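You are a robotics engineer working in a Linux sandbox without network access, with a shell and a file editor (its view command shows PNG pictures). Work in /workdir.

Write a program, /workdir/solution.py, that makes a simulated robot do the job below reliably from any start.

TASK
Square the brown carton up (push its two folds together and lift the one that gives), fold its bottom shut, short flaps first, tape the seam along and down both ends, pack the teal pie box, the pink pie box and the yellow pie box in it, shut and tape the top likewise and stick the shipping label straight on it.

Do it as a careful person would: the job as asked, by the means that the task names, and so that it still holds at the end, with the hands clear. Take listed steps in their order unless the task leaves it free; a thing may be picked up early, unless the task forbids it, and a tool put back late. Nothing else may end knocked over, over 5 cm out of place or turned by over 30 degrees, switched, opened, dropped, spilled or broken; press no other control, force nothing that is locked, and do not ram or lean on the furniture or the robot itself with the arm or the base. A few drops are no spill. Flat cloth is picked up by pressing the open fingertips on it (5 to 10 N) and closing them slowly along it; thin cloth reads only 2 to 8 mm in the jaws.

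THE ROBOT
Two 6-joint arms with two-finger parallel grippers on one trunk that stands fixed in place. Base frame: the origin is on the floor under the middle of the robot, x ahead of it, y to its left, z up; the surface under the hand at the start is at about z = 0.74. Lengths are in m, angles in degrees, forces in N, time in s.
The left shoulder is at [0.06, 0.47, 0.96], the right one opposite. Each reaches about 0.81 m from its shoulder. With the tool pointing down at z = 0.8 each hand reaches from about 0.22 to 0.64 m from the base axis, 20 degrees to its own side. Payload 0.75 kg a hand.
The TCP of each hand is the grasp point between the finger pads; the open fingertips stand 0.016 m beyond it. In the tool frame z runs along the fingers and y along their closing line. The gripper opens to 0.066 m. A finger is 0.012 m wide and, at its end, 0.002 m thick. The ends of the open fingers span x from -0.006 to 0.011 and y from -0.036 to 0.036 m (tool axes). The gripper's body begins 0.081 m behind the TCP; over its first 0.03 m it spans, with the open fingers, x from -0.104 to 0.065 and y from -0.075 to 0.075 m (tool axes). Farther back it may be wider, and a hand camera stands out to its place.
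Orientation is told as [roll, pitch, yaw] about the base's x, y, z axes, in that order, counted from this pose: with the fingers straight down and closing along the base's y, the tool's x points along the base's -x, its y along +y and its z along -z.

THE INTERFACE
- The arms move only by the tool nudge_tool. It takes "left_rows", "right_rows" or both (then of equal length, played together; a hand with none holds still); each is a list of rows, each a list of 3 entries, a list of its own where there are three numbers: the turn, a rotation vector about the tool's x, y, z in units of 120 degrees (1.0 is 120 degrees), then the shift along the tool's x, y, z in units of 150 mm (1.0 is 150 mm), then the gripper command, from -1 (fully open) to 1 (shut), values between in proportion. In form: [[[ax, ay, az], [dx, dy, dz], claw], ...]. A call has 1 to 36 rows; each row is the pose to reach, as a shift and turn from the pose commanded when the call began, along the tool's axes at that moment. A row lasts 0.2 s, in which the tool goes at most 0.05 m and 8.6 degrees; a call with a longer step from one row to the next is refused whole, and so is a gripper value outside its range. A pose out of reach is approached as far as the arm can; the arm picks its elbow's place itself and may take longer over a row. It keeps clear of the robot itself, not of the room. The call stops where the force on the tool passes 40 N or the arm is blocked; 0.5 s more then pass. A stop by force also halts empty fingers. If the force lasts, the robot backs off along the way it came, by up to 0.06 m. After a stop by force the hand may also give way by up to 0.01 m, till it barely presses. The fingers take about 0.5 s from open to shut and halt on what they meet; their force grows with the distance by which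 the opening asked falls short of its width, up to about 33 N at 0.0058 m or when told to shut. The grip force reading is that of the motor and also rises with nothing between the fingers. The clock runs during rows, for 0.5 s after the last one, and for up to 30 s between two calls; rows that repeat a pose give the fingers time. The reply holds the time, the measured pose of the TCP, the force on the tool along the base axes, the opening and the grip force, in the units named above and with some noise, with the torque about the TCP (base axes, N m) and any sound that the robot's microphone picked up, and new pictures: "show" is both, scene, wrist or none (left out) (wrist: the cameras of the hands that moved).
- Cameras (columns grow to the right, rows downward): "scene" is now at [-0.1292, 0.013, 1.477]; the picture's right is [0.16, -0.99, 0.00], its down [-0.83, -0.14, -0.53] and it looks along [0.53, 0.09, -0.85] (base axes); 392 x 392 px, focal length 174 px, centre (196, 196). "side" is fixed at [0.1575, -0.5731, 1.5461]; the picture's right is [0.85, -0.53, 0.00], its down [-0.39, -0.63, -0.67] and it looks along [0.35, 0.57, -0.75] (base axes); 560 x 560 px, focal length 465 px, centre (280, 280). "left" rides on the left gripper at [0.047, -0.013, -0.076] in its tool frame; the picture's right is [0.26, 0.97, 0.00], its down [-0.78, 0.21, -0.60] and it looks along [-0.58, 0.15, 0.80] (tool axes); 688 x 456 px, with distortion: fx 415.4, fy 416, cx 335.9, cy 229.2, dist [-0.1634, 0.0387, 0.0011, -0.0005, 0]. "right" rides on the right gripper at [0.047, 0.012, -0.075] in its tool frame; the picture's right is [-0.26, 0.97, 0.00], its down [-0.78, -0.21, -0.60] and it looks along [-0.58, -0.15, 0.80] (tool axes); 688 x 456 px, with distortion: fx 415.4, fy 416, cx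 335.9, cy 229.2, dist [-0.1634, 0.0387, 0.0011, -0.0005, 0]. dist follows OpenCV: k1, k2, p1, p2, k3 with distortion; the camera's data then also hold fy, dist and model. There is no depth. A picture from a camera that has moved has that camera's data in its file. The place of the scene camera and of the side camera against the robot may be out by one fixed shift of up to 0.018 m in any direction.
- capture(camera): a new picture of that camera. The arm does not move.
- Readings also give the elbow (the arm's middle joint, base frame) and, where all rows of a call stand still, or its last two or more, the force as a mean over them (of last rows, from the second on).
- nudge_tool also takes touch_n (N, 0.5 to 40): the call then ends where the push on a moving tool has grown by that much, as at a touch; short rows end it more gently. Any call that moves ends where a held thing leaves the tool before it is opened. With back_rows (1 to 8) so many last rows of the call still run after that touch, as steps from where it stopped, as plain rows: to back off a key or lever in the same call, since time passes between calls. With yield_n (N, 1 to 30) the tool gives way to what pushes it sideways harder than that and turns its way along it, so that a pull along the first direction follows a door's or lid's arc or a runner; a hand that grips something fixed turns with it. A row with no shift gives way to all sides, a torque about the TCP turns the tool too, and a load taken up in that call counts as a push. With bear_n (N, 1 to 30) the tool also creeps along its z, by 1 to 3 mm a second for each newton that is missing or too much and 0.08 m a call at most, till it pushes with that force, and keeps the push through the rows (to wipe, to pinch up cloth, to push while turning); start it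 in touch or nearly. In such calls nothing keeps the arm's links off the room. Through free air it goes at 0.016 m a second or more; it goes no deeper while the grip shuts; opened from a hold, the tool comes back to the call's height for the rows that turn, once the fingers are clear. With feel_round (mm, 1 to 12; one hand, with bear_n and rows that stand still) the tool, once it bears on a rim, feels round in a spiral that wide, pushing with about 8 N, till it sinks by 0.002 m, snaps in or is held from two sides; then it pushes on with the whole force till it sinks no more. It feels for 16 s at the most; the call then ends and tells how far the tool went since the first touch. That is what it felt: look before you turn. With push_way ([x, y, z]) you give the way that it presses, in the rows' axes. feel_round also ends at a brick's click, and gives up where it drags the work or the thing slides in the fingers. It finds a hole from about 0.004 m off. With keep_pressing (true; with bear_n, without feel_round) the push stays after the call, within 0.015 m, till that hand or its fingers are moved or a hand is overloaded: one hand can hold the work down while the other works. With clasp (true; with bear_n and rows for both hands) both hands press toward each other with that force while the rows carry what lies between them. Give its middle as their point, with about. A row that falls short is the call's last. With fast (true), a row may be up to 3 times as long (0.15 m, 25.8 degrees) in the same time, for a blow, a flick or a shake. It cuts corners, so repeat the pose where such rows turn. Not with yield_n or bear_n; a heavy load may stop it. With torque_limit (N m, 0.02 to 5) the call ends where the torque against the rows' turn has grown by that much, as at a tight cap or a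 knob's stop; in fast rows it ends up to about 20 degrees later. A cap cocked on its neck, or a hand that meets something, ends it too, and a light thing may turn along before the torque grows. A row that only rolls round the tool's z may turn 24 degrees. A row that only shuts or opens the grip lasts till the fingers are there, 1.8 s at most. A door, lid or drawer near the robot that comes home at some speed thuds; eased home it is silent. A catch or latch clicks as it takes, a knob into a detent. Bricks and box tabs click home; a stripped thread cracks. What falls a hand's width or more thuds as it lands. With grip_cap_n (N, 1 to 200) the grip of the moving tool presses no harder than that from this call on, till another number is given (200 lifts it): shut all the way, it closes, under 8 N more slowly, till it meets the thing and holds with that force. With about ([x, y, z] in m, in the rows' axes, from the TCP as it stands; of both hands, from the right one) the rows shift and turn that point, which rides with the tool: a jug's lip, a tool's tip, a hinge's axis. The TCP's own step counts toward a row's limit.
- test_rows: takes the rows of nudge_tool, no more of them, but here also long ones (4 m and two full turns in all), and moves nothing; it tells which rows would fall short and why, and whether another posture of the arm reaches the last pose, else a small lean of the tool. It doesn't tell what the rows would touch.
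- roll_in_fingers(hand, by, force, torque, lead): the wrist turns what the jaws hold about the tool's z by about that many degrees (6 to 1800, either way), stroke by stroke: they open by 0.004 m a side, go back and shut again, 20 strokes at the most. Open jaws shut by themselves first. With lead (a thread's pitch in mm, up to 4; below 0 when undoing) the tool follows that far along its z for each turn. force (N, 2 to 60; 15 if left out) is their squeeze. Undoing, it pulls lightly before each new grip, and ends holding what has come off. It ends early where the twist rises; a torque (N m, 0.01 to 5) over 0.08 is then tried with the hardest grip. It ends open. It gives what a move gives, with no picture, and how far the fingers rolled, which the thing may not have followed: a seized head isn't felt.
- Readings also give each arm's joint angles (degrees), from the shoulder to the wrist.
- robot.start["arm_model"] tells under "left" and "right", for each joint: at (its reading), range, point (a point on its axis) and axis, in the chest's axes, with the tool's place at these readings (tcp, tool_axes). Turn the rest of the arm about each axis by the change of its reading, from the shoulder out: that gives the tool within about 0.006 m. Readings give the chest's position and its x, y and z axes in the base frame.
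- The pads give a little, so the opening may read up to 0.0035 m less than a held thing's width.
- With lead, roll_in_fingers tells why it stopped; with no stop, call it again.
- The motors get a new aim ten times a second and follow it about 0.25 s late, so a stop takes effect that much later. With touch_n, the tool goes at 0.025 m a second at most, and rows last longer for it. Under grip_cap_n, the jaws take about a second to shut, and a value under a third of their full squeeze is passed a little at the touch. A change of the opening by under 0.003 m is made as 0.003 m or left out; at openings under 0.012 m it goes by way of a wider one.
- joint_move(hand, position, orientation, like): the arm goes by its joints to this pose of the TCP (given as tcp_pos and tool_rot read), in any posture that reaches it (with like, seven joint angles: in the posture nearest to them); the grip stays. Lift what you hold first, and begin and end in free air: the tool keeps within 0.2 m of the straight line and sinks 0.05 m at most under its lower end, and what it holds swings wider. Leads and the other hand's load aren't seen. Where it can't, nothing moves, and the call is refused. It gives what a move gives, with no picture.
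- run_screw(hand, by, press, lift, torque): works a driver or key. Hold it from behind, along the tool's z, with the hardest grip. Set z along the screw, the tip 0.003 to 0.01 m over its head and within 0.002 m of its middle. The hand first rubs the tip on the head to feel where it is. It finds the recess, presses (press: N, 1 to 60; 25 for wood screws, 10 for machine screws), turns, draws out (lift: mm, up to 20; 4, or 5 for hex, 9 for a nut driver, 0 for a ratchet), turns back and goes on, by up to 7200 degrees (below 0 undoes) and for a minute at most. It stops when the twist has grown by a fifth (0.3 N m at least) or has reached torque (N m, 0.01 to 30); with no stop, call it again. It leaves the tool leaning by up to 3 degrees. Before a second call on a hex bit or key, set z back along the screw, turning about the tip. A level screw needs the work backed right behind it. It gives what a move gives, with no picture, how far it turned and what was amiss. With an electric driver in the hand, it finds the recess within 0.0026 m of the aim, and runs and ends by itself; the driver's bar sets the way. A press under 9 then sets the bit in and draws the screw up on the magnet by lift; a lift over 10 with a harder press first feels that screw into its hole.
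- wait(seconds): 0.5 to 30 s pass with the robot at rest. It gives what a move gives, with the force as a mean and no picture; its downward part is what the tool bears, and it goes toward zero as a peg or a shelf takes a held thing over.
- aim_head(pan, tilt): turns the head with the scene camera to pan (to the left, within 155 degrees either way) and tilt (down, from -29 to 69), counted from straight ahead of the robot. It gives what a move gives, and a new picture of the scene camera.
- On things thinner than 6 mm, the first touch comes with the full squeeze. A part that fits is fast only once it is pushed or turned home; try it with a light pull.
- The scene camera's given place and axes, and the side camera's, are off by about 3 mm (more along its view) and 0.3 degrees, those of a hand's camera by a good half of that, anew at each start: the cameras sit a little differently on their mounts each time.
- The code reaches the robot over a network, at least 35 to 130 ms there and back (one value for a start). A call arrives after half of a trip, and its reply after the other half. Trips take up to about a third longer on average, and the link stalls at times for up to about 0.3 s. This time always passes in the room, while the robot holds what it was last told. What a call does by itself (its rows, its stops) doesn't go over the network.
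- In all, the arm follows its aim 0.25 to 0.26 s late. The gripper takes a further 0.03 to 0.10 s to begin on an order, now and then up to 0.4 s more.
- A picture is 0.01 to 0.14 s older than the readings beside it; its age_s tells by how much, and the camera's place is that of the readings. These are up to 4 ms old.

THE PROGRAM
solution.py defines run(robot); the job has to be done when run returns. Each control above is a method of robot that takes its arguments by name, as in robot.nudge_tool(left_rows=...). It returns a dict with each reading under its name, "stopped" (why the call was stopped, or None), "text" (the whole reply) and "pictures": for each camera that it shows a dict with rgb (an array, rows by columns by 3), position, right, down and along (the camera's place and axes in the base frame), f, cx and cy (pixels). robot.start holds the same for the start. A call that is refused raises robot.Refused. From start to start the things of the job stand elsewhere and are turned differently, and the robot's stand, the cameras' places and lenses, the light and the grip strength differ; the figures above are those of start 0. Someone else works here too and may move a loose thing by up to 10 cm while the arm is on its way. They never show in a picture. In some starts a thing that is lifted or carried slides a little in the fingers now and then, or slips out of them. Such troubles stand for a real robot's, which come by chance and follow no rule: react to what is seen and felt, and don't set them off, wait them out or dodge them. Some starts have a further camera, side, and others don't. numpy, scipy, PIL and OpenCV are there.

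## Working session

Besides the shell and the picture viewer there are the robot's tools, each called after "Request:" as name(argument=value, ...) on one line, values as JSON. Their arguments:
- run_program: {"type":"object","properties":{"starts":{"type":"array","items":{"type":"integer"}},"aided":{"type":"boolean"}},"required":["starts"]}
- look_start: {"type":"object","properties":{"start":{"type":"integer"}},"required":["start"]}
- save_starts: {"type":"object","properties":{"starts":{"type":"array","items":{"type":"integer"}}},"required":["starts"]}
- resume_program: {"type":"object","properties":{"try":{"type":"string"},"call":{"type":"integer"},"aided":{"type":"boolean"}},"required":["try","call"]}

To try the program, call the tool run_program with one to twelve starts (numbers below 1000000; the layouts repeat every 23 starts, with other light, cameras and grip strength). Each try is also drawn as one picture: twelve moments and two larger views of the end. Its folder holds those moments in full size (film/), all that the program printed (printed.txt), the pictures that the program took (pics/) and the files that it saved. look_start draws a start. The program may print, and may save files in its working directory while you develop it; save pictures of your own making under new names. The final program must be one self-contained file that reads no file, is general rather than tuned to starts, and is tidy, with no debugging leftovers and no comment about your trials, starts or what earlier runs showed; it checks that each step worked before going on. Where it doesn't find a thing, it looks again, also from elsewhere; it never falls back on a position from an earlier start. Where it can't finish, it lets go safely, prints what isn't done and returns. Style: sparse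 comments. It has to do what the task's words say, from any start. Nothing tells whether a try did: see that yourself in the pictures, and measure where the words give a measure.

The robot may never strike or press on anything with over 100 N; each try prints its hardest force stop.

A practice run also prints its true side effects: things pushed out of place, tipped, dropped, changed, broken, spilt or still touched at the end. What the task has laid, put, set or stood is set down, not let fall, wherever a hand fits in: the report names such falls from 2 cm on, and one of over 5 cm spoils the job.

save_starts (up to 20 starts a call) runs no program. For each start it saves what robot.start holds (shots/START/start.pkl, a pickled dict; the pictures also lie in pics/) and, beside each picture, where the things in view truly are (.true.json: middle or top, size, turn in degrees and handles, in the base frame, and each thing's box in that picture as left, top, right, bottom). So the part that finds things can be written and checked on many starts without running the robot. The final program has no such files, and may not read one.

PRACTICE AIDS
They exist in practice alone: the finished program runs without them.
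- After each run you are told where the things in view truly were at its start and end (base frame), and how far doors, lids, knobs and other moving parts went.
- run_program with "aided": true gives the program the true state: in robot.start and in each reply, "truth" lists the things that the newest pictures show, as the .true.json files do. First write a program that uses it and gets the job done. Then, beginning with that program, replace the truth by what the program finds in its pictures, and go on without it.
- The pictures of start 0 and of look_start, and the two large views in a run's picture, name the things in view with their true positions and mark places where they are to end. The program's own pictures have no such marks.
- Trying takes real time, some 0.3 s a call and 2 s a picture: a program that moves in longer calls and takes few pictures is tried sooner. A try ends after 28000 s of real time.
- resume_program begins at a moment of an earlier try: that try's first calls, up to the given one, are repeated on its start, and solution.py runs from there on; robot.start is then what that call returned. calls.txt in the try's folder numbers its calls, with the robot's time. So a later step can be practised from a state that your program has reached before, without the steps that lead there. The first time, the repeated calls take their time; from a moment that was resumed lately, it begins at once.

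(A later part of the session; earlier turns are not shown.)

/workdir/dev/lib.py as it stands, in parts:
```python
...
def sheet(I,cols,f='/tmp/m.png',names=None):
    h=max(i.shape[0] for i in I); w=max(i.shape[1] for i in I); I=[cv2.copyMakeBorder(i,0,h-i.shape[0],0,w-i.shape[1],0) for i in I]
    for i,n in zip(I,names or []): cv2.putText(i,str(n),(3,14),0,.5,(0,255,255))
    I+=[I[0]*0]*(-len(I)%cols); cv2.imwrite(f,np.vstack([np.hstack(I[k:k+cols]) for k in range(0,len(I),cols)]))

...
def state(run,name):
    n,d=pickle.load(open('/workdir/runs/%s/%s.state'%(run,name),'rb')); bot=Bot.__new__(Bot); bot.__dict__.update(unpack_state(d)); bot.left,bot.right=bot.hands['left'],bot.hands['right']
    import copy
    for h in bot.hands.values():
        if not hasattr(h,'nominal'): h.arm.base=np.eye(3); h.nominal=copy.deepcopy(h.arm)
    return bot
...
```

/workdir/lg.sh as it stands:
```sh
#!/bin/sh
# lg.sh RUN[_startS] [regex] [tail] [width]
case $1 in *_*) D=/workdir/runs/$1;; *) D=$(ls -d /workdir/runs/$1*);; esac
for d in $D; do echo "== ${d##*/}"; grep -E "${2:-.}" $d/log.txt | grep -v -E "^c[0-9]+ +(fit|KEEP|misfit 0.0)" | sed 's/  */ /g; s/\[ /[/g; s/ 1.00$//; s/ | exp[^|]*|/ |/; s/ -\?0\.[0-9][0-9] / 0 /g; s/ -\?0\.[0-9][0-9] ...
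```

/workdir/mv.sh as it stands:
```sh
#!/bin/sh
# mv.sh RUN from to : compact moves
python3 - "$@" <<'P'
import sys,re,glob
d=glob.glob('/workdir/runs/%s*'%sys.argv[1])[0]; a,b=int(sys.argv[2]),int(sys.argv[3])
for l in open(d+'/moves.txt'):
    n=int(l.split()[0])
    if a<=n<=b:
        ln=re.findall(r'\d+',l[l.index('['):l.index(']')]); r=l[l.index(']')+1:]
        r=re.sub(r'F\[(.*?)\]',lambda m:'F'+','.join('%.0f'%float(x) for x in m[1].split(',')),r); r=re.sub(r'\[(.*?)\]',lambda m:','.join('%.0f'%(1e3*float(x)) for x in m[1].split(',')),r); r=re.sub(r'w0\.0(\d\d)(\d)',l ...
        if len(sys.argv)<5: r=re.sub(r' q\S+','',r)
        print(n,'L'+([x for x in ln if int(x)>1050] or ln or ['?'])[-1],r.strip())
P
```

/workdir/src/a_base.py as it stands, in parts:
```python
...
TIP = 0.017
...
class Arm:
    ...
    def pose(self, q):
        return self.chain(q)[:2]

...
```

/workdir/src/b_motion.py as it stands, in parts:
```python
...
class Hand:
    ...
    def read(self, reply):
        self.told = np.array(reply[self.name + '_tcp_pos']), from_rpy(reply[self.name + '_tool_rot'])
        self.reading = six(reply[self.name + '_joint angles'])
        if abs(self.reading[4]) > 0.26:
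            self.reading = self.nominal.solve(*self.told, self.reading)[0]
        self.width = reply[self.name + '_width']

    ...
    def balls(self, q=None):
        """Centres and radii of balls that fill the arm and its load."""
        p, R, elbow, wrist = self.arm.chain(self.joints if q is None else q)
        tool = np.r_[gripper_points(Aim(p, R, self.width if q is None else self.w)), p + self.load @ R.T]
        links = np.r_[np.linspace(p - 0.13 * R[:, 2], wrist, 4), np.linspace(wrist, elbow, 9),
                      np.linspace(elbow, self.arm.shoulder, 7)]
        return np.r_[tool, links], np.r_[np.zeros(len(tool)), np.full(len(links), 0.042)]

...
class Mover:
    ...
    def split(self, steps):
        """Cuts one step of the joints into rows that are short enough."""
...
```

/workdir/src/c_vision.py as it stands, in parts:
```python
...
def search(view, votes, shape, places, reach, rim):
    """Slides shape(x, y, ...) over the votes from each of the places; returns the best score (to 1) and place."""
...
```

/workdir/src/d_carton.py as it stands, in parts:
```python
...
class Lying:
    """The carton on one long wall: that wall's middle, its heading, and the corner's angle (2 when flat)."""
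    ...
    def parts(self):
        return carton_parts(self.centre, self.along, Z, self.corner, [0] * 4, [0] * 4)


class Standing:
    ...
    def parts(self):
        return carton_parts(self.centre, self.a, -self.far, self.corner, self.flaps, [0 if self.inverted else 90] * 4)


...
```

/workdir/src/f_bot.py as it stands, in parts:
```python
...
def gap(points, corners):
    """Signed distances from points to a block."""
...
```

Request:
run_program(starts=[4,10,15,17,19,3], aided=true)

```text
start 4: the program ran to its end; ended at 176 s after 119 calls; force stops 0; side effects: none; picture: runs/077_start4/film.png
truly, at the start (base frame, m): brown carton middle [0.461, -0.075, 0.742], turned -87.0 degrees; pie box middle [0.454, 0.265, 0.762], turned 175.0 degrees; brown carton inside top [0.417, -0.078, 0.818], turned -87.0 degrees; pie box middle [0.447, 0.185, 0.762], turned 175.0 degrees; pie box middle [0.441, 0.106, 0.762], turned 175.0 degrees; shipping label middle [0.625, 0.059, 0.815], turned -72.0 degrees; brown carton left bottom flap middle [0.375, -0.05, 0.748], turned to 0.0 degrees (shut 90.0, open 0.0); order tray middle [0.447, 0.185, 0.745], turned 85.0 degrees; brown carton front bottom flap middle [0.373, -0.081, 0.742], turned to 0.0 degrees (shut 90.0, open 0.0); brown carton back bottom flap middle [0.381, -0.23, 0.751], turned to 0.0 degrees (shut 90.0, open 0.0); brown carton left wall middle [0.459, -0.045, 0.748], turned to 2.0 degrees (shut 90.0, open 0.0); brown carton right bottom flap middle [0.387, -0.26, 0.744], turned to -0.0 degrees (shut 90.0, open 0.0); brown carton back wall middle [0.47, -0.225, 0.751], turned to 178.0 degrees (shut 90.0, open 0.0); brown carton left top flap middle [0.544, -0.04, 0.748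], turned to 0.0 degrees (shut 90.0, open 0.0); brown carton right wall middle [0.472, -0.255, 0.744], turned to 2.0 degrees (shut 90.0, open 0.0); brown carton front top flap middle [0.55, -0.07, 0.742], turned to 0.0 degrees (shut 90.0, open 0.0)
truly, at the end (base frame, m): brown carton middle [0.523, -0.22, 0.742], turned -116.0 degrees; pie box middle [0.454, 0.265, 0.762], turned 175.0 degrees; pie box middle [0.447, 0.185, 0.762], turned 175.0 degrees; pie box middle [0.441, 0.106, 0.762], turned 175.0 degrees; shipping label middle [0.625, 0.059, 0.815], turned -72.0 degrees; brown carton left bottom flap middle [0.478, -0.118, 0.811], turned to -0.0 degrees (shut 90.0, open 0.0); brown carton back bottom flap middle [0.414, -0.243, 0.879], turned to 0.4 degrees (shut 90.0, open 0.0); brown carton back wall middle [0.494, -0.282, 0.879], turned to 117.0 degrees (shut 90.0, open 0.0); brown carton back top flap middle [0.574, -0.32, 0.88], turned to -0.6 degrees (shut 90.0, open 0.0); brown carton left wall middle [0.555, -0.155, 0.811], turned to 63.0 degrees (shut 90.0, open 0.0); brown carton right bottom flap middle [0.386, -0.31, 0.81], turned to 1.3 degrees (shut 90.0, open 0.0); brown carton right wall middle [0.463, -0.347, 0.81], turned to 63.0 degrees (shut 90.0, open 0.0); brown carton right top flap middle [0.539, -0.384, 0.81], turned to 0.0 degrees (shut 90.0, open 0.0); brown carton front bottom flap middle [0.443, -0.182, 0.742], turned to 1.0 degrees (shut 90.0, open 0.0); brown carton left top flap middle [0.63, -0.194, 0.81], turned to 5.2 degrees (shut 90.0, open 0.0); label feeder middle [0.65, 0.067, 0.777], turned -72.0 degrees
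truly, parts that move: brown carton left bottom flap turns from 90 (shut) to 0 (open) degrees: 0 at the start, 0 to 0 on the way, -0 at the end; brown carton front bottom flap turns from 90 (shut) to 0 (open) degrees: 0 at the start, -3.3 to 2.6 on the way, 1 at the end; brown carton back bottom flap turns from 90 (shut) to 0 (open) degrees: 0 at the start, 0 to 0.4 on the way, 0.4 at the end; brown carton left wall turns from 90 (shut) to 0 (open) degrees: 2 at the start, 2 to 124.2 on the way, 63 at the end; brown carton right bottom flap turns from 90 (shut) to 0 (open) degrees: -0 at the start, -0 to 2.7 on the way, 1.3 at the end; brown carton back wall turns from 90 (shut) to 0 (open) degrees: 178 at the start, 55.8 to 178 on the way, 117 at the end; brown carton left top flap turns from 90 (shut) to 0 (open) degrees: 0 at the start, 0 to 5.2 on the way, 5.2 at the end; brown carton right wall turns from 90 (shut) to 0 (open) degrees: 2 at the start, 2 to 124.2 on the way, 63 at the end
Trouble: the left hand cannot reach its place.
Trouble: the left hand cannot reach its place.
Trouble: the left hand cannot reach its place.

start 10: the program ran to its end; ended at 190 s after 124 calls; force stops 0; side effects: order carton front bottom is still touched; order carton left bottom is still touched; picture: runs/077_start10/film.png
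truly, at the start (base frame, m): brown carton middle [0.374, -0.115, 0.742], turned -76.0 degrees; pie box middle [0.364, 0.15, 0.762], turned -26.0 degrees; brown carton inside top [0.331, -0.126, 0.818], turned -76.0 degrees; pie box middle [0.4, 0.222, 0.762], turned -26.0 degrees; pie box middle [0.435, 0.294, 0.762], turned -26.0 degrees; shipping label middle [0.609, 0.12, 0.815], turned -102.0 degrees; brown carton left bottom flap middle [0.285, -0.106, 0.748], turned to 0.0 degrees (shut 90.0, open 0.0); brown carton front bottom flap middle [0.288, -0.137, 0.742], turned to 0.0 degrees (shut 90.0, open 0.0); brown carton left wall middle [0.367, -0.086, 0.748], turned to 2.0 degrees (shut 90.0, open 0.0); brown carton left top flap middle [0.449, -0.065, 0.748], turned to 0.0 degrees (shut 90.0, open 0.0); order tray middle [0.4, 0.222, 0.745], turned -116.0 degrees; brown carton front top flap middle [0.46, -0.093, 0.742], turned to 0.0 degrees (shut 90.0, open 0.0); brown carton back bottom flap middle [0.325, -0.282, 0.751], turned to 0.0 degrees (shut 90.0, open 0.0); brown carton back wall middle [0.411, -0.26, 0.751], turned to 178.0 degrees (shut 90.0, open 0.0); brown carton right bottom flap middle [0.336, -0.31, 0.744], turned to -0.0 degrees (shut 90.0, open 0.0); brown carton right wall middle [0.419, -0.289, 0.744], turned to 2.0 degrees (shut 90.0, open 0.0)
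truly, at the end (base frame, m): brown carton middle [0.438, -0.051, 1.021], turned 141.0 degrees; pie box middle [0.364, 0.15, 0.762], turned -26.0 degrees; brown carton inside top [0.368, -0.027, 1.07], turned 141.0 degrees; pie box middle [0.4, 0.222, 0.762], turned -26.0 degrees; pie box middle [0.435, 0.294, 0.762], turned -26.0 degrees; shipping label middle [0.609, 0.12, 0.815], turned -102.0 degrees; brown carton front bottom flap middle [0.437, 0.03, 1.058], turned to -3.3 degrees (shut 90.0, open 0.0); brown carton left bottom flap middle [0.406, -0.01, 1.134], turned to -1.4 degrees (shut 90.0, open 0.0); brown carton left top flap middle [0.412, -0.164, 1.062], turned to 1.2 degrees (shut 90.0, open 0.0); brown carton back bottom flap middle [0.284, 0.035, 1.035], turned to 0.0 degrees (shut 90.0, open 0.0); brown carton left wall middle [0.409, -0.087, 1.098], turned to 54.1 degrees (shut 90.0, open 0.0); brown carton right bottom flap middle [0.314, 0.067, 0.958], turned to 1.2 degrees (shut 90.0, open 0.0); brown carton back wall middle [0.287, -0.046, 0.998], turned to 125.9 degrees (shut 90.0, open 0.0); brown carton front top flap middle [0.441, -0.132, 0.985], turned to 1.0 degrees (shut 90.0, open 0.0); brown carton right wall middle [0.316, -0.01, 0.922], turned to 54.1 degrees (shut 90.0, open 0.0); brown carton back top flap middle [0.289, -0.127, 0.962], turned to -1.1 degrees (shut 90.0, open 0.0)
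truly, parts that move: brown carton left bottom flap turns from 90 (shut) to 0 (open) degrees: 0 at the start, -2.1 to 0 on the way, -1.4 at the end; brown carton front bottom flap turns from 90 (shut) to 0 (open) degrees: 0 at the start, -3.9 to 1.8 on the way, -3.3 at the end; brown carton left wall turns from 90 (shut) to 0 (open) degrees: 2 at the start, 2 to 123.9 on the way, 54.1 at the end; brown carton left top flap turns from 90 (shut) to 0 (open) degrees: 0 at the start, 0 to 1.2 on the way, 1.2 at the end; brown carton front top flap turns from 90 (shut) to 0 (open) degrees: 0 at the start, 0 to 1 on the way, 1 at the end; brown carton back bottom flap turns from 90 (shut) to 0 (open) degrees: 0 at the start, 0 to 0 on the way, 0 at the end; brown carton back wall turns from 90 (shut) to 0 (open) degrees: 178 at the start, 56.1 to 178 on the way, 125.9 at the end; brown carton right bottom flap turns from 90 (shut) to 0 (open) degrees: -0 at the start, -0 to 3.7 on the way, 1.2 at the end
Trouble: the carton was not recognised.
Trouble: the carton was not recognised.
Trouble: the carton was not recognised.

start 15: the program ran to its end; ended at 1165 s after 687 calls; force stops 0; side effects: none; picture: runs/077_start15/film.png
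truly, at the start (base frame, m): brown carton middle [0.394, -0.13, 0.742], turned -44.0 degrees; pie box middle [0.454, 0.217, 0.762], turned 93.0 degrees; brown carton inside top [0.363, -0.162, 0.818], turned -44.0 degrees; pie box middle [0.375, 0.213, 0.762], turned 93.0 degrees; pie box middle [0.295, 0.209, 0.762], turned 93.0 degrees; shipping label middle [0.557, 0.175, 0.815], turned -90.0 degrees; order tray middle [0.375, 0.213, 0.745], turned 3.0 degrees; brown carton left bottom flap middle [0.314, -0.17, 0.748], turned to 0.0 degrees (shut 90.0, open 0.0); brown carton left wall middle [0.373, -0.109, 0.748], turned to 2.0 degrees (shut 90.0, open 0.0); brown carton front bottom flap middle [0.333, -0.194, 0.742], turned to 0.0 degrees (shut 90.0, open 0.0); label feeder middle [0.583, 0.175, 0.777], turned -90.0 degrees; brown carton left top flap middle [0.432, -0.048, 0.748], turned to 0.0 degrees (shut 90.0, open 0.0); brown carton front top flap middle [0.456, -0.066, 0.742], turned to 0.0 degrees (shut 90.0, open 0.0); brown carton back bottom flap middle [0.44, -0.298, 0.751], turned to 0.0 degrees (shut 90.0, open 0.0); brown carton back wall middle [0.502, -0.234, 0.751], turned to 178.0 degrees (shut 90.0, open 0.0); brown carton back top flap middle [0.564, -0.171, 0.751], turned to 0.0 degrees (shut 90.0, open 0.0)
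truly, at the end (base frame, m): brown carton middle [0.358, -0.179, 0.792], turned 149.0 degrees; pie box middle [0.457, -0.148, 0.765], turned 58.0 degrees; brown carton inside top [0.397, -0.113, 0.748], turned 149.0 degrees; pie box middle [0.328, -0.076, 0.765], turned 64.0 degrees; pie box middle [0.393, -0.112, 0.761], turned 59.0 degrees; shipping label middle [0.411, -0.082, 0.845], turned -121.0 degrees; red tape gun middle [0.43, -0.566, 0.773], turned -4.0 degrees; tool tray middle [0.435, -0.567, 0.745], turned -93.0 degrees; brown carton front top flap middle [0.378, -0.146, 0.843], turned to 90.2 degrees (shut 90.0, open 0.0); brown carton left top flap middle [0.453, -0.148, 0.839], turned to 90.0 degrees (shut 90.0, open 0.0); order tray middle [0.375, 0.213, 0.745], turned 3.0 degrees; brown carton left wall middle [0.486, -0.166, 0.792], turned to 87.4 degrees (shut 90.0, open 0.0); brown carton back top flap middle [0.411, -0.077, 0.843], turned to 90.3 degrees (shut 90.0, open 0.0); brown carton right top flap middle [0.336, -0.075, 0.839], turned to 90.0 degrees (shut 90.0, open 0.0)
truly, parts that move: brown carton left bottom flap turns from 90 (shut) to 0 (open) degrees: 0 at the start, 0 to 121.7 on the way, 89.7 at the end; brown carton left wall turns from 90 (shut) to 0 (open) degrees: 2 at the start, 2 to 123.7 on the way, 87.4 at the end; brown carton front bottom flap turns from 90 (shut) to 0 (open) degrees: 0 at the start, -1.6 to 90.3 on the way, 90 at the end; brown carton left top flap turns from 90 (shut) to 0 (open) degrees: 0 at the start, 0 to 127.1 on the way, 90 at the end; brown carton front top flap turns from 90 (shut) to 0 (open) degrees: 0 at the start, -50.6 to 90.3 on the way, 90.2 at the end; brown carton back bottom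 flap turns from 90 (shut) to 0 (open) degrees: 0 at the start, -1.6 to 90.3 on the way, 90 at the end; brown carton back wall turns from 90 (shut) to 0 (open) degrees: 178 at the start, 56.3 to 178 on the way, 92.6 at the end; brown carton back top flap turns from 90 (shut) to 0 (open) degrees: 0 at the start, -1.2 to 90.3 on the way, 90.3 at the end
The carton is packed, taped and labelled.

start 17: the program ran to its end; ended at 1205 s after 743 calls; force stops 0; side effects: none; picture: runs/077_start17/film.png
truly, at the start (base frame, m): brown carton middle [0.454, -0.095, 0.742], turned -94.0 degrees; pie box middle [0.512, 0.239, 0.762], turned 83.0 degrees; brown carton inside top [0.409, -0.092, 0.818], turned -94.0 degrees; pie box middle [0.432, 0.248, 0.762], turned 83.0 degrees; pie box middle [0.353, 0.257, 0.762], turned 83.0 degrees; shipping label middle [0.615, 0.063, 0.815], turned -91.0 degrees; brown carton left bottom flap middle [0.371, -0.059, 0.748], turned to 0.0 degrees (shut 90.0, open 0.0); brown carton front bottom flap middle [0.365, -0.089, 0.742], turned to 0.0 degrees (shut 90.0, open 0.0); brown carton left wall middle [0.456, -0.065, 0.748], turned to 2.0 degrees (shut 90.0, open 0.0); order tray middle [0.432, 0.248, 0.745], turned -7.0 degrees; brown carton back bottom flap middle [0.356, -0.239, 0.751], turned to 0.0 degrees (shut 90.0, open 0.0); brown carton left top flap middle [0.541, -0.07, 0.748], turned to 0.0 degrees (shut 90.0, open 0.0); brown carton back wall middle [0.444, -0.244, 0.751], turned to 178.0 degrees (shut 90.0, open 0.0); brown carton front top flap middle [0.543, -0.1, 0.742], turned to 0.0 degrees (shut 90.0, open 0.0); brown carton right bottom flap middle [0.358, -0.269, 0.744],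 turned to -0.0 degrees (shut 90.0, open 0.0); brown carton right wall middle [0.442, -0.275, 0.744], turned to 2.0 degrees (shut 90.0, open 0.0)
truly, at the end (base frame, m): brown carton middle [0.351, -0.183, 0.792], turned 150.0 degrees; pie box middle [0.45, -0.154, 0.765], turned 60.0 degrees; brown carton inside top [0.389, -0.116, 0.748], turned 150.0 degrees; pie box middle [0.32, -0.076, 0.765], turned 65.0 degrees; pie box middle [0.386, -0.116, 0.761], turned 60.0 degrees; shipping label middle [0.401, -0.084, 0.845], turned -121.0 degrees; red tape gun middle [0.493, -0.522, 0.773], turned -24.0 degrees; tool tray middle [0.486, -0.506, 0.745], turned -111.0 degrees; brown carton front top flap middle [0.37, -0.15, 0.843], turned to 90.1 degrees (shut 90.0, open 0.0); brown carton left top flap middle [0.445, -0.15, 0.839], turned to 89.9 degrees (shut 90.0, open 0.0); order tray middle [0.432, 0.248, 0.745], turned -7.0 degrees; brown carton left wall middle [0.479, -0.167, 0.792], turned to 87.5 degrees (shut 90.0, open 0.0); brown carton back top flap middle [0.403, -0.079, 0.843], turned to 90.3 degrees (shut 90.0, open 0.0); brown carton right top flap middle [0.327, -0.079, 0.839], turned to 90.0 degrees (shut 90.0, open 0.0)
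truly, parts that move: brown carton left bottom flap turns from 90 (shut) to 0 (open) degrees: 0 at the start, 0 to 123.6 on the way, 89.7 at the end; brown carton front bottom flap turns from 90 (shut) to 0 (open) degrees: 0 at the start, -1.1 to 90.3 on the way, 90 at the end; brown carton left wall turns from 90 (shut) to 0 (open) degrees: 2 at the start, 2 to 122.5 on the way, 87.5 at the end; brown carton back bottom flap turns from 90 (shut) to 0 (open) degrees: 0 at the start, -1.6 to 90.3 on the way, 90 at the end; brown carton left top flap turns from 90 (shut) to 0 (open) degrees: 0 at the start, 0 to 126.9 on the way, 89.9 at the end; brown carton back wall turns from 90 (shut) to 0 (open) degrees: 178 at the start, 57.5 to 178 on the way, 92.5 at the end; brown carton front top flap turns from 90 (shut) to 0 (open) degrees: 0 at the start, -50.4 to 90.1 on the way, 90.1 at the end; brown carton right bottom flap turns from 90 (shut) to 0 (open) degrees: -0 at the start, -0 to 108.7 on the way, 89.7 at the end
Trouble: the carton has been moved.
The carton is packed, taped and labelled.

start 19: the program ran to its end; ended at 269 s after 180 calls; force stops 0; side effects: none; picture: runs/077_start19/film.png
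truly, at the start (base frame, m): brown carton middle [0.498, -0.134, 0.742], turned -120.0 degrees; pie box middle [0.447, 0.099, 0.762], turned -3.0 degrees; brown carton inside top [0.459, -0.111, 0.818], turned -120.0 degrees; pie box middle [0.451, 0.179, 0.762], turned -3.0 degrees; pie box middle [0.456, 0.259, 0.762], turned -3.0 degrees; shipping label middle [0.658, 0.121, 0.815], turned -77.0 degrees; brown carton back bottom flap middle [0.345, -0.218, 0.751], turned to 0.0 degrees (shut 90.0, open 0.0); brown carton front bottom flap middle [0.421, -0.089, 0.742], turned to 0.0 degrees (shut 90.0, open 0.0); brown carton left bottom flap middle [0.44, -0.065, 0.748], turned to 0.0 degrees (shut 90.0, open 0.0); brown carton right bottom flap middle [0.334, -0.246, 0.744], turned to -0.0 degrees (shut 90.0, open 0.0); brown carton back wall middle [0.422, -0.263, 0.751], turned to 178.0 degrees (shut 90.0, open 0.0); brown carton left wall middle [0.513, -0.108, 0.748], turned to 2.0 degrees (shut 90.0, open 0.0); brown carton back top flap middle [0.499, -0.308, 0.751], turned to 0.0 degrees (shut 90.0, open 0.0); brown carton left top flap middle [0.586, -0.15, 0.748], turned to 0.0 degrees (shut 90.0, open 0.0); brown carton front top flap middle [0.574, -0.178, 0.742], turned to 0.0 degrees (shut 90.0, open 0.0); order tray middle [0.451, 0.179, 0.745], turned -93.0 degrees
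truly, at the end (base frame, m): brown carton middle [0.528, -0.13, 0.742], turned -109.0 degrees; pie box middle [0.446, 0.112, 0.762], turned -4.0 degrees; pie box middle [0.451, 0.19, 0.762], turned -4.0 degrees; pie box middle [0.457, 0.27, 0.762], turned -4.0 degrees; shipping label middle [0.658, 0.121, 0.815], turned -77.0 degrees; brown carton back bottom flap middle [0.417, -0.179, 0.87], turned to 1.3 degrees (shut 90.0, open 0.0); brown carton back wall middle [0.501, -0.208, 0.871], turned to 123.5 degrees (shut 90.0, open 0.0); brown carton left bottom flap middle [0.469, -0.041, 0.807], turned to -0.0 degrees (shut 90.0, open 0.0); brown carton back top flap middle [0.585, -0.237, 0.871], turned to 0.0 degrees (shut 90.0, open 0.0); brown carton left wall middle [0.549, -0.068, 0.807], turned to 56.5 degrees (shut 90.0, open 0.0); brown carton right bottom flap middle [0.399, -0.242, 0.805], turned to -0.6 degrees (shut 90.0, open 0.0); brown carton right wall middle [0.48, -0.27, 0.805], turned to 56.5 degrees (shut 90.0, open 0.0); brown carton right top flap middle [0.56, -0.297, 0.805], turned to -0.0 degrees (shut 90.0, open 0.0); brown carton front bottom flap middle [0.444, -0.101, 0.743], turned to 1.3 degrees (shut 90.0, open 0.0); brown carton left top flap middle [0.629, -0.096, 0.807], turned to 1.3 degrees (shut 90.0, open 0.0); order tray middle [0.451, 0.191, 0.745], turned -94.0 degrees
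truly, parts that move: brown carton back bottom flap turns from 90 (shut) to 0 (open) degrees: 0 at the start, 0 to 7 on the way, 1.3 at the end; brown carton front bottom flap turns from 90 (shut) to 0 (open) degrees: 0 at the start, 0 to 2.9 on the way, 1.3 at the end; brown carton left bottom flap turns from 90 (shut) to 0 (open) degrees: 0 at the start, 0 to 0 on the way, -0 at the end; brown carton right bottom flap turns from 90 (shut) to 0 (open) degrees: -0 at the start, -0.6 to 0.9 on the way, -0.6 at the end; brown carton back wall turns from 90 (shut) to 0 (open) degrees: 178 at the start, 56.2 to 178 on the way, 123.5 at the end; brown carton left wall turns from 90 (shut) to 0 (open) degrees: 2 at the start, 2 to 123.8 on the way, 56.5 at the end; brown carton back top flap turns from 90 (shut) to 0 (open) degrees: 0 at the start, 0 to 0 on the way, 0 at the end; brown carton left top flap turns from 90 (shut) to 0 (open) degrees: 0 at the start, 0 to 2.2 on the way, 1.3 at the end
Trouble: the fingers missed the flap.
Trouble: the left hand cannot reach its place.
Trouble: the left hand cannot reach its place.

start 3: the program ran to its end; ended at 801 s after 485 calls; force stops 0; side effects: none; picture: runs/077_start3/film.png
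truly, at the start (base frame, m): brown carton middle [0.476, -0.087, 0.742], turned -95.0 degrees; pie box middle [0.41, 0.128, 0.762], turned -12.0 degrees; brown carton inside top [0.432, -0.083, 0.818], turned -95.0 degrees; pie box middle [0.426, 0.206, 0.762], turned -12.0 degrees; pie box middle [0.443, 0.284, 0.762], turned -12.0 degrees; shipping label middle [0.652, 0.129, 0.815], turned -71.0 degrees; brown carton left bottom flap middle [0.394, -0.05, 0.748], turned to 0.0 degrees (shut 90.0, open 0.0); brown carton front bottom flap middle [0.388, -0.08, 0.742], turned to 0.0 degrees (shut 90.0, open 0.0); brown carton left wall middle [0.479, -0.057, 0.748], turned to 2.0 degrees (shut 90.0, open 0.0); brown carton back bottom flap middle [0.375, -0.229, 0.751], turned to 0.0 degrees (shut 90.0, open 0.0); brown carton right bottom flap middle [0.377, -0.259, 0.744], turned to -0.0 degrees (shut 90.0, open 0.0); brown carton back wall middle [0.464, -0.236, 0.751], turned to 178.0 degrees (shut 90.0, open 0.0); brown carton left top flap middle [0.563, -0.064, 0.748], turned to 0.0 degrees (shut 90.0, open 0.0); brown carton front top flap middle [0.565, -0.094, 0.742], turned to 0.0 degrees (shut 90.0, open 0.0); order tray middle [0.426, 0.206, 0.745], turned -102.0 degrees; brown carton right wall middle [0.461, -0.266, 0.744], turned to 2.0 degrees (shut 90.0, open 0.0)
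truly, at the end (base frame, m): brown carton middle [0.358, -0.172, 0.866], turned -31.0 degrees; pie box middle [0.41, 0.128, 0.762], turned -12.0 degrees; brown carton inside top [0.397, -0.106, 0.911], turned -31.0 degrees; pie box middle [0.426, 0.206, 0.762], turned -12.0 degrees; pie box middle [0.443, 0.284, 0.762], turned -12.0 degrees; shipping label middle [0.652, 0.129, 0.815], turned -71.0 degrees; brown carton right bottom flap middle [0.46, -0.142, 0.913], turned to 90.0 degrees (shut 90.0, open 0.0); brown carton right wall middle [0.492, -0.162, 0.866], turned to 87.4 degrees (shut 90.0, open 0.0); brown carton front bottom flap middle [0.377, -0.139, 0.917], turned to 90.2 degrees (shut 90.0, open 0.0); brown carton right top flap middle [0.492, -0.163, 0.782], turned to -0.0 degrees (shut 90.0, open 0.0); brown carton back bottom flap middle [0.422, -0.076, 0.917], turned to 90.3 degrees (shut 90.0, open 0.0); brown carton left bottom flap middle [0.34, -0.074, 0.913], turned to 90.0 degrees (shut 90.0, open 0.0); brown carton front top flap middle [0.358, -0.172, 0.778], turned to 0.9 degrees (shut 90.0, open 0.0); brown carton back wall middle [0.442, -0.043, 0.866], turned to 92.6 degrees (shut 90.0, open 0.0); brown carton left wall middle [0.308, -0.053, 0.866], turned to 87.4 degrees (shut 90.0, open 0.0); red tape gun middle [0.571, -0.514, 0.775], turned -12.0 degrees
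truly, parts that move: brown carton left bottom flap turns from 90 (shut) to 0 (open) degrees: 0 at the start, 0 to 124.6 on the way, 90 at the end; brown carton front bottom flap turns from 90 (shut) to 0 (open) degrees: 0 at the start, -1.5 to 90.3 on the way, 90.2 at the end; brown carton left wall turns from 90 (shut) to 0 (open) degrees: 2 at the start, 2 to 124.2 on the way, 87.4 at the end; brown carton back bottom flap turns from 90 (shut) to 0 (open) degrees: 0 at the start, -1.7 to 90.3 on the way, 90.3 at the end; brown carton right bottom flap turns from 90 (shut) to 0 (open) degrees: -0 at the start, -0 to 106.4 on the way, 90 at the end; brown carton back wall turns from 90 (shut) to 0 (open) degrees: 178 at the start, 55.8 to 178 on the way, 92.6 at the end; brown carton left top flap turns from 90 (shut) to 0 (open) degrees: 0 at the start, 0 to 1.2 on the way, 1.1 at the end; brown carton front top flap turns from 90 (shut) to 0 (open) degrees: 0 at the start, -6 to 2 on the way, 0.9 at the end
Trouble: the tape is not complete.
Trouble: the tape is not complete.
Trouble: the tape is not complete.
```

```bash
cd /workdir && for s in 4 10 19; do ./lg.sh 077_start$s 'look|touch|TROUBLE' 12 130 | grep -v "s-0" ; done; ./lg.sh 077_start3 'look shut|touch|TROUBLE|taped|FIT rs|snap' 24 130; ./mv.sh 077_start10 99 105 q | cut -c1-110; python3 - <<'E'
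exec(open('dev/lib.py').read())
f=sorted(glob.glob('runs/077_start10/film/*')); print([x.split('/')[-1] for x in f])
E
```

```text
== 077_start4
c62 touch {'l': 0.1, 'r': -0.2}
c72 look square_up s0.93 | got 489 -106 -90 2 | true 490 -105 -90 2
c79 touch {'l': 3.0, 'r': -1.7}
c103 TROUBLE square_up the left hand cannot reach its place [1440, 1406, 1058]
c110 look square_up s0.76 | got 528 -215 -115 63 | true 528 -213 -115 63
c110 TROUBLE square_up the left hand cannot reach its place [1440, 1406, 1058]
c117 look square_up s0.75 | got 527 -215 -115 63 | true 528 -213 -115 63
c117 TROUBLE square_up the left hand cannot reach its place [1440, 1406, 1058]
== 077_start10
c62 touch {'l': -0.3, 'r': 1.2}
c74 look square_up s0.95 | got 481 -81 -89 2 | true 481 -78 -89 2
c83 touch {'l': 1.9, 'r': 1.8}
c108 TROUBLE square_up the carton was not recognised [1438, 1382, 2389, 1278]
c115 TROUBLE square_up the carton was not recognised [2389, 1278]
c122 TROUBLE square_up the carton was not recognised [2389, 1278]
== 077_start19
c73 look square_up s0.95 | got 494 -84 -124 2 | true 493 -83 -124 2
c78 touch {'l': -2.5, 'r': -0.1}
c91 look square_up s0.95 | got 479 -70 -92 2 | true 479 -69 -92 2
c100 touch {'l': 2.2, 'r': 2.3}
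c127 look square_up s0.91 | got 486 -69 -94 60 | true 485 -67 -94 60
c134 look square_up s0.90 | got 481 -146 -94 47 | true 480 -146 -94 47
c154 look square_up s0.84 | got 483 -144 -94 75 | true 482 -143 -94 75
c160 TROUBLE turn_over the fingers missed the flap [1486, 1453]
c170 look turn_over s0.80 | got 539 -130 -109 57 | true 536 -129 -109 56
c170 TROUBLE square_up the left hand cannot reach its place [1440, 1406, 1058]
c178 look square_up s0.82 | got 538 -130 -109 57 | true 536 -129 -109 56
c178 TROUBLE square_up the left hand cannot reach its place [1440, 1406, 1058]
== 077_start3
c323 look shut_tape s0.86 | got 401 -111 149 87 90 90 89 89 | true 398 -111 150 87 90 90 90 90
c328 look shut_tape s0.86 | got 401 -111 149 87 90 90 89 89 | true 398 -111 150 87 90 90 90 90
c330 taped False
c338 look shut_tape s0.83 | got 398 -110 149 86 90 90 89 89 | true 398 -111 150 87 90 90 90 90
c351 FIT rs [49.4588 -0.1881 -0.0099] sd [0.4995 0.0013 0.0006] m0.64 n 76 0.1s
c358 touch {'r': 10.5}
c365 touch {'r': 0.5}
c379 touch {'r': 10.7}
c382 TEXT ['heard: snap']
c397 look shut_tape s0.84 | got 400 -112 149 87 90 90 89 89 | true 398 -112 150 87 90 90 90 90
c399 taped False
c399 TROUBLE shut_tape the tape is not complete [1946]
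c406 look shut_tape s0.84 | got 400 -112 149 87 90 90 89 89 | true 398 -112 150 87 90 90 90 90
c411 look shut_tape s0.84 | got 400 -112 149 87 90 90 89 89 | true 398 -112 150 87 90 90 90 90
c413 taped False
c421 look shut_tape s0.85 | got 399 -110 149 87 90 90 89 89 | true 398 -111 150 87 90 90 90 90
c434 FIT rs [49.2068 -0.1867 -0.0102] sd [0.494 0.0015 0.0007] m0.61 n 69 0.1s
c440 touch {'r': 9.9}
c448 touch {'r': -4.0}
c462 touch {'r': 9.2}
c465 TEXT ['heard: snap']
c481 look shut_tape s0.88 | got 401 -112 149 87 90 88 89 89 | true 398 -111 150 87 90 90 90 90
c483 taped False
c483 TROUBLE shut_tape the tape is not complete [1946]
99 L1030 l 324,-93,762 F4,-16,-7 w0 q78,64,56,122,-58,16 r 420,-314,873 F7,1,-6 w60 q2,18,118,56,58,-35
100 L1031 l 324,-94,831 F3,-16,-5 w0 q78,56,57,125,-62,10 r 418,-314,943 F1,-0,-4 w60 q2,9,114,51,65,-24
101 L1077 l 315,-71,891 F3,-13,-4 w0 q79,45,66,126,-63,9
102 L1077 l 353,-207,1068 F-1,-3,-4 w0 q70,43,56,89,-12,-1
104 L1077 l 401,53,1076 F8,-9,2 w66 q50,36,32,3,102,-22
105 L1077 r 395,-259,1093 F1,0,-3 w66 q30,5,78,4,93,-42
['00_0s.png', '01_8s.png', '02_36s.png', '03_56s.png', '04_79s.png', '05_92s.png', '06_114s.png', '07_133s.png', '08_149s.png', '09_179s.png', '10_185s.png', '11_190s.png']
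```

```bash
cd /workdir && sed -n '98,112p' runs/077_start10/calls.txt | tr '\n' ';'; ls runs/076_start10/film runs/077_start4/film | tr '\n' ' '; sed -n '96,104p' runs/077_start4/calls.txt | tr '\n' ';'; sed -n '102,110p' runs/076_start10/calls.txt | tr '\n' ';'; python3 - <<'E'
exec(open('dev/lib.py').read())
I=[cv2.imread(f) for f in ['runs/077_start10/film/08_149s.png','runs/077_start10/film/09_179s.png']]
print(I[0].shape)
sheet(I,2)
E
```

```text
98 162.7 s nudge_tool;99 163.7 s nudge_tool;100 164.9 s nudge_tool;101 168.5 s nudge_tool;102 170.8 s nudge_tool;103 172.1 s joint_move;104 175.5 s nudge_tool;105 179.4 s nudge_tool;106 179.4 s capture;107 179.5 s capture;108 179.6 s capture;109 181.4 s capture;110 181.4 s capture;111 182.5 s nudge_tool;112 183.5 s nudge_tool;runs/076_start10/film: 00_0s.png 01_8s.png 02_36s.png 03_56s.png 04_79s.png 05_92s.png 06_116s.png 07_132s.png 08_150s.png 09_180s.png 10_186s.png 11_190s.png  runs/077_start4/film: 00_0s.png 01_8s.png 02_29s.png 03_56s.png 04_78s.png 05_91s.png 06_106s.png 07_120s.png 08_139s.png 09_167s.png 10_173s.png 11_176s.png 96 157.0 s nudge_tool;97 159.4 s nudge_tool;98 160.7 s joint_move;99 163.6 s nudge_tool;100 167.2 s nudge_tool;101 167.3 s capture;102 167.5 s capture;103 167.6 s capture;104 169.3 s capture;102 165.8 s nudge_tool;103 169.7 s nudge_tool;104 172.1 s nudge_tool;105 173.3 s joint_move;106 176.5 s nudge_tool;107 180.4 s nudge_tool;108 180.4 s capture;109 180.5 s capture;110 180.6 s capture;(400, 640, 3)
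```

View /tmp/m.png

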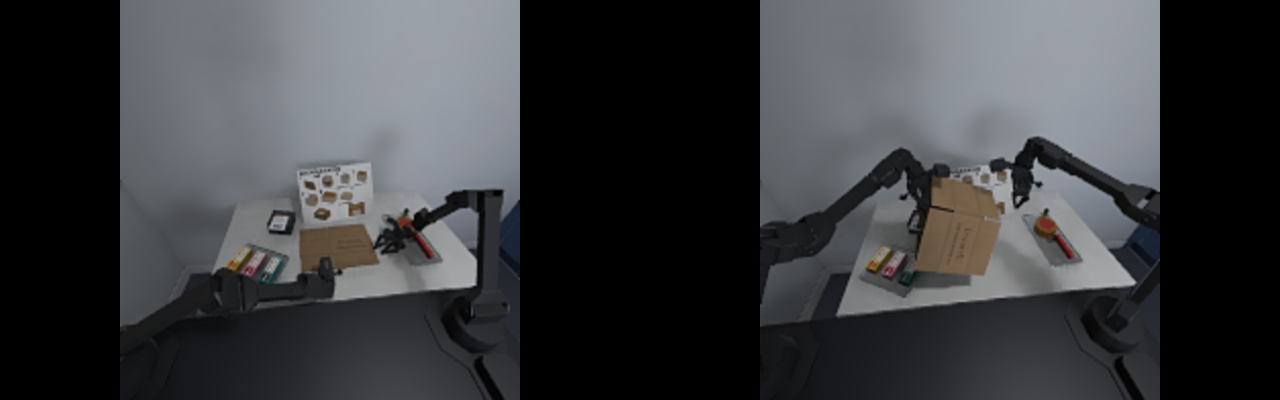

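```bash
cd /workdir && python3 - <<'E'
exec(open('dev/lib.py').read())
b=state('077_start10','calibrate'); h=b.left; h.w=0; C=Lying(.481,-.078,-89,56)
Q=np.radians([[78,64,56,122,-58,16],[78,56,57,125,-62,10],[79,45,66,126,-63,9],[70,43,56,89,-12,-1],[50,36,32,3,102,-22]])+h.offset
for a,c in zip(Q,Q[1:]):
    for q in np.linspace(a,c,5):
        p,R=h.arm.pose(q); cs,r=h.balls(q); g=np.min([gap(cs,k)-r for k in C.parts()],0)
        print((p+R[:,2]*TIP).round(3), g.min().round(3), cs[g.argmin()].round(3))
    print()
P=np.concatenate(C.parts()); print(P.min(0),P.max(0))
E
./mv.sh 077_start10 84 99 | cut -c1-110; sed -n 1,50p src/d_carton.py
```

```text
[ 0.339 -0.083  0.744] 0.014 [ 0.341 -0.079  0.746]
[ 0.34  -0.085  0.763] 0.024 [ 0.339 -0.08   0.761]
[ 0.34  -0.086  0.781] 0.038 [ 0.327 -0.063  0.897]
[ 0.341 -0.086  0.8  ] 0.04 [ 0.321 -0.063  0.846]
[ 0.34  -0.086  0.818] 0.032 [ 0.328 -0.069  0.849]

[ 0.34  -0.086  0.818] 0.032 [ 0.328 -0.069  0.849]
[ 0.337 -0.082  0.833] 0.029 [ 0.332 -0.072  0.849]
[ 0.333 -0.078  0.849] 0.026 [ 0.328 -0.067  0.865]
[ 0.329 -0.073  0.864] 0.023 [ 0.331 -0.069  0.865]
[ 0.326 -0.067  0.878] 0.028 [ 0.327 -0.064  0.88 ]

[ 0.326 -0.067  0.878] 0.028 [ 0.327 -0.064  0.88 ]
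[ 0.356 -0.118  0.922] 0.049 [ 0.356 -0.114  0.92 ]
[ 0.373 -0.161  0.971] 0.094 [ 0.287 -0.087  0.935]
[ 0.376 -0.194  1.019] 0.105 [ 0.315 -0.106  0.968]
[ 0.369 -0.218  1.06 ] 0.131 [ 0.337 -0.119  1.   ]

[ 0.369 -0.218  1.06 ] 0.131 [ 0.337 -0.119  1.   ]
[ 0.334 -0.23   1.116] 0.18 [ 0.332 -0.132  1.05 ]
[ 0.319 -0.19   1.106] 0.209 [ 0.371 -0.086  1.08 ]
[ 0.351 -0.096  1.072] 0.197 [ 0.351 -0.091  1.068]
[0.399 0.045 1.068] 0.223 [0.398 0.041 1.069]

[ 0.3527 -0.2705  0.74  ] [0.6107 0.0306 0.8712]
84 L1370 l 332,-92,758 F3,-17,-6 w0 r 418,-349,774 F-2,-2,1 w59
85 L1372 l 332,-91,759 F4,-16,-7 w0
86 L1372 l 330,-92,758 F2,-13,-6 w0
87 L1373 l 336,-92,759 F-4,12,4 w0
88 L1373 l 342,-93,760 F-3,14,4 w0
89 L1372 l 342,-93,759 F-4,12,4 w0
90 L1372 l 344,-92,759 F-1,2,3 w0
91 L1373 l 348,-92,758 F-3,11,4 w0
92 L1374 l 351,-92,755 F-7,8,18 w0
93 L1376 r 420,-321,774 F2,-4,-0 w60
94 L1378 r 420,-316,806 F7,-3,-8 w61
95 L1378 r 419,-284,854 F2,-2,-7 w60
96 L1378 r 420,-107,884 F-9,-8,7 w60
97 L1378 r 418,-264,874 F1,0,2 w60
98 L1029 l 352,-92,756 F-1,2,3 w0 r 418,-264,874 F0,1,2 w60
99 L1030 l 324,-93,762 F4,-16,-7 w0 r 420,-314,873 F7,1,-6 w60
# ---------------------------------------------------------------- the carton's shape

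LONG, SHORT, HEIGHT, BOARD, FLAP = 0.21, 0.15, 0.101, 0.0034, 0.076
FAR, NEAR, LEFT, RIGHT = range(4)


def carton_parts(centre, a, b, corner, upper, lower):
    """Walls and flaps. a runs along the long walls, b across; upper and lower are the flaps' angles."""
    c = np.cross(a, b)
    slant = a * cos(corner) + b * sin(corner)
    out = a * sin(corner) - b * cos(corner)
    sides = [(-slant * SHORT / 2, a, -b, LONG, 0), (slant * SHORT / 2, a, b, LONG, 0),
             (a * LONG / 2, slant, out, SHORT, 0.004), (-a * LONG / 2, slant, -out, SHORT, 0.004)]
    parts = []
    for i, (middle, along, normal, width, short) in enumerate(sides):
        edge = HEIGHT / 2 - short
        parts.append(block(centre + middle, (along, c, normal), (-width / 2, width / 2), (-edge, edge), (0, BOARD)))
        for end, angle in ((c, upper[i]), (-c, lower[i])):
            axes = along, end * cos(angle) - normal * sin(angle), normal * cos(angle) + end * sin(angle)
            thick = np.interp(angle, (0, 90), (0, -BOARD / 2)) + np.array([0, BOARD])
            parts.append(block(centre + middle + end * edge, axes, (0.003 - width / 2, width / 2 - 0.003), (0, FLAP), thick))
    return parts


class Lying:
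    """The carton on one long wall: that wall's middle, its heading, and the corner's angle (2 when flat)."""

    def __init__(self, x, y, yaw, corner):
        self.values = self.x, self.y, self.yaw, self.corner = x, y, yaw, corner
        self.along, self.away = heading(yaw), heading(yaw + 90)
        self.axes = about(Z, yaw + 90)
        self.centre = self.at(0, LONG / 2 + SHORT / 2 * cos(corner), BOARD + SHORT / 2 * sin(corner))
        self.spread = 0.02, 0.02, 6, 0.1 if corner < 3 else 12

    def at(self, away, along, height):
        """A point measured from the middle of the lower left fold."""
        return np.array([self.x, self.y, TABLE]) + self.away * away + self.along * (along - LONG / 2) + Z * height

    def like(self, *values):
        return Lying(*values, *self.values[len(values):])

    def variants(self):
        return [Lying(*self.values[:3], corner) for corner in (2, 20, 45, 75, 100)]

    def parts(self):
        return carton_parts(self.centre, self.along, Z, self.corner, [0] * 4, [0] * 4)


class Standing:
    """The carton on end: the middle and heading of its upper opening, its corner's angle and its upper flaps."""
```

```bash
cd /workdir && for r in 077_start10 077_start4 077_start19 077_start15 077_start17 077_start3 076_start10; do n=$(grep -n "1372" runs/$r/moves.txt | head -1 | cut -d: -f1); echo $r; sed -n "$((n-2)),$((n+19))p" runs/$r/moves.txt | python3 -c "
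import sys,re
for l in sys.stdin:
    m=re.search(r' l \[(.*?), .*?, (.*?)\] F.*? w(\S+)',l)
    if m: print('%.0f/%.1f/%.1f'%(float(m[1])*1e3,float(m[2])*1e3-750,float(m[3])*1e3),end=' ')
print()"; done; python3 - <<'E'
exec(open('dev/lib.py').read())
f=sorted(glob.glob('runs/077_start10/pics/*_left.png'))
sheet([cv2.resize(cv2.imread(f[-3]),None,fx=.7,fy=.7),cv2.resize(cv2.imread(sorted(glob.glob('runs/077_start10/pics/*_right.png'))[-3]),None,fx=.7,fy=.7)],2)
E
```

```text
077_start10
329/2.6/0.0 332/7.9/0.0 332/8.7/0.0 330/7.9/0.0 336/9.1/0.0 342/10.2/0.0 342/8.8/0.0 344/9.1/0.0 348/7.9/0.0 351/5.4/0.0 352/5.8/0.0 324/11.9/0.0 324/81.0/0.0 315/141.1/0.0 353/318.3/0.0 401/326.2/65.9 
077_start4
334/1.5/0.0 335/7.7/0.0 336/7.9/0.0 341/6.2/0.0 342/5.8/0.0 342/8.1/0.0 348/7.8/0.0 353/7.5/0.0 355/3.7/0.0 355/4.4/0.0 330/11.3/0.0 328/81.2/0.0 317/139.8/0.0 378/317.3/0.0 399/307.0/65.5 
077_start19
325/0.7/0.0 326/4.5/0.0 328/10.0/0.0 326/8.4/0.0 334/10.0/0.0 333/6.4/0.0 333/8.8/0.0 338/9.2/0.0 338/6.7/0.0 338/4.5/0.0 343/7.1/0.0 346/3.8/0.0 347/5.0/0.0 317/9.9/0.0 317/76.9/0.0 310/139.1/0.0 348/300.9/0.0 
077_start15
328/2.7/0.0 329/4.1/0.0 329/10.5/0.0 330/10.8/0.0 336/13.4/0.0 335/9.5/0.0 336/9.3/0.0 343/8.6/0.0 342/5.9/0.0 342/7.8/0.0 347/9.4/0.0 348/5.8/0.0 348/6.0/0.0 322/17.9/0.0 321/87.2/0.0 312/148.2/0.0 362/359.3/0.0 
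077_start17
325/5.9/0.0 325/9.3/0.0 326/13.4/0.0 327/14.7/0.0 333/15.3/0.0 333/13.4/0.0 332/10.4/0.0 338/9.8/0.0 337/10.1/0.0 338/12.3/0.0 343/12.4/0.0 346/9.1/0.0 346/9.7/0.0 318/15.4/0.0 319/85.7/0.0 310/147.1/0.0 362/320.8/0.0 
077_start3
409/266.4/65.8 351/387.2/65.8 282/445.4/65.8 284/229.6/65.8 305/110.4/0.0 327/40.5/0.0 326/16.9/0.0 327/20.7/0.0 328/22.4/0.0 328/23.8/0.0 335/25.3/0.0 334/23.8/0.0 333/20.7/0.0 339/23.4/0.0 344/23.4/0.0 346/19.6/0.0 
076_start10
318/11.4/0.0 318/10.1/0.0 323/11.5/0.0 323/9.5/0.0 324/8.6/0.0 330/10.6/0.0 330/8.8/0.0 329/7.3/0.0 334/7.9/0.0 337/5.2/0.0 338/6.0/0.0 332/12.3/0.0 331/82.2/0.0 320/142.6/0.0 351/320.1/0.0 389/320.6/65.6 
```

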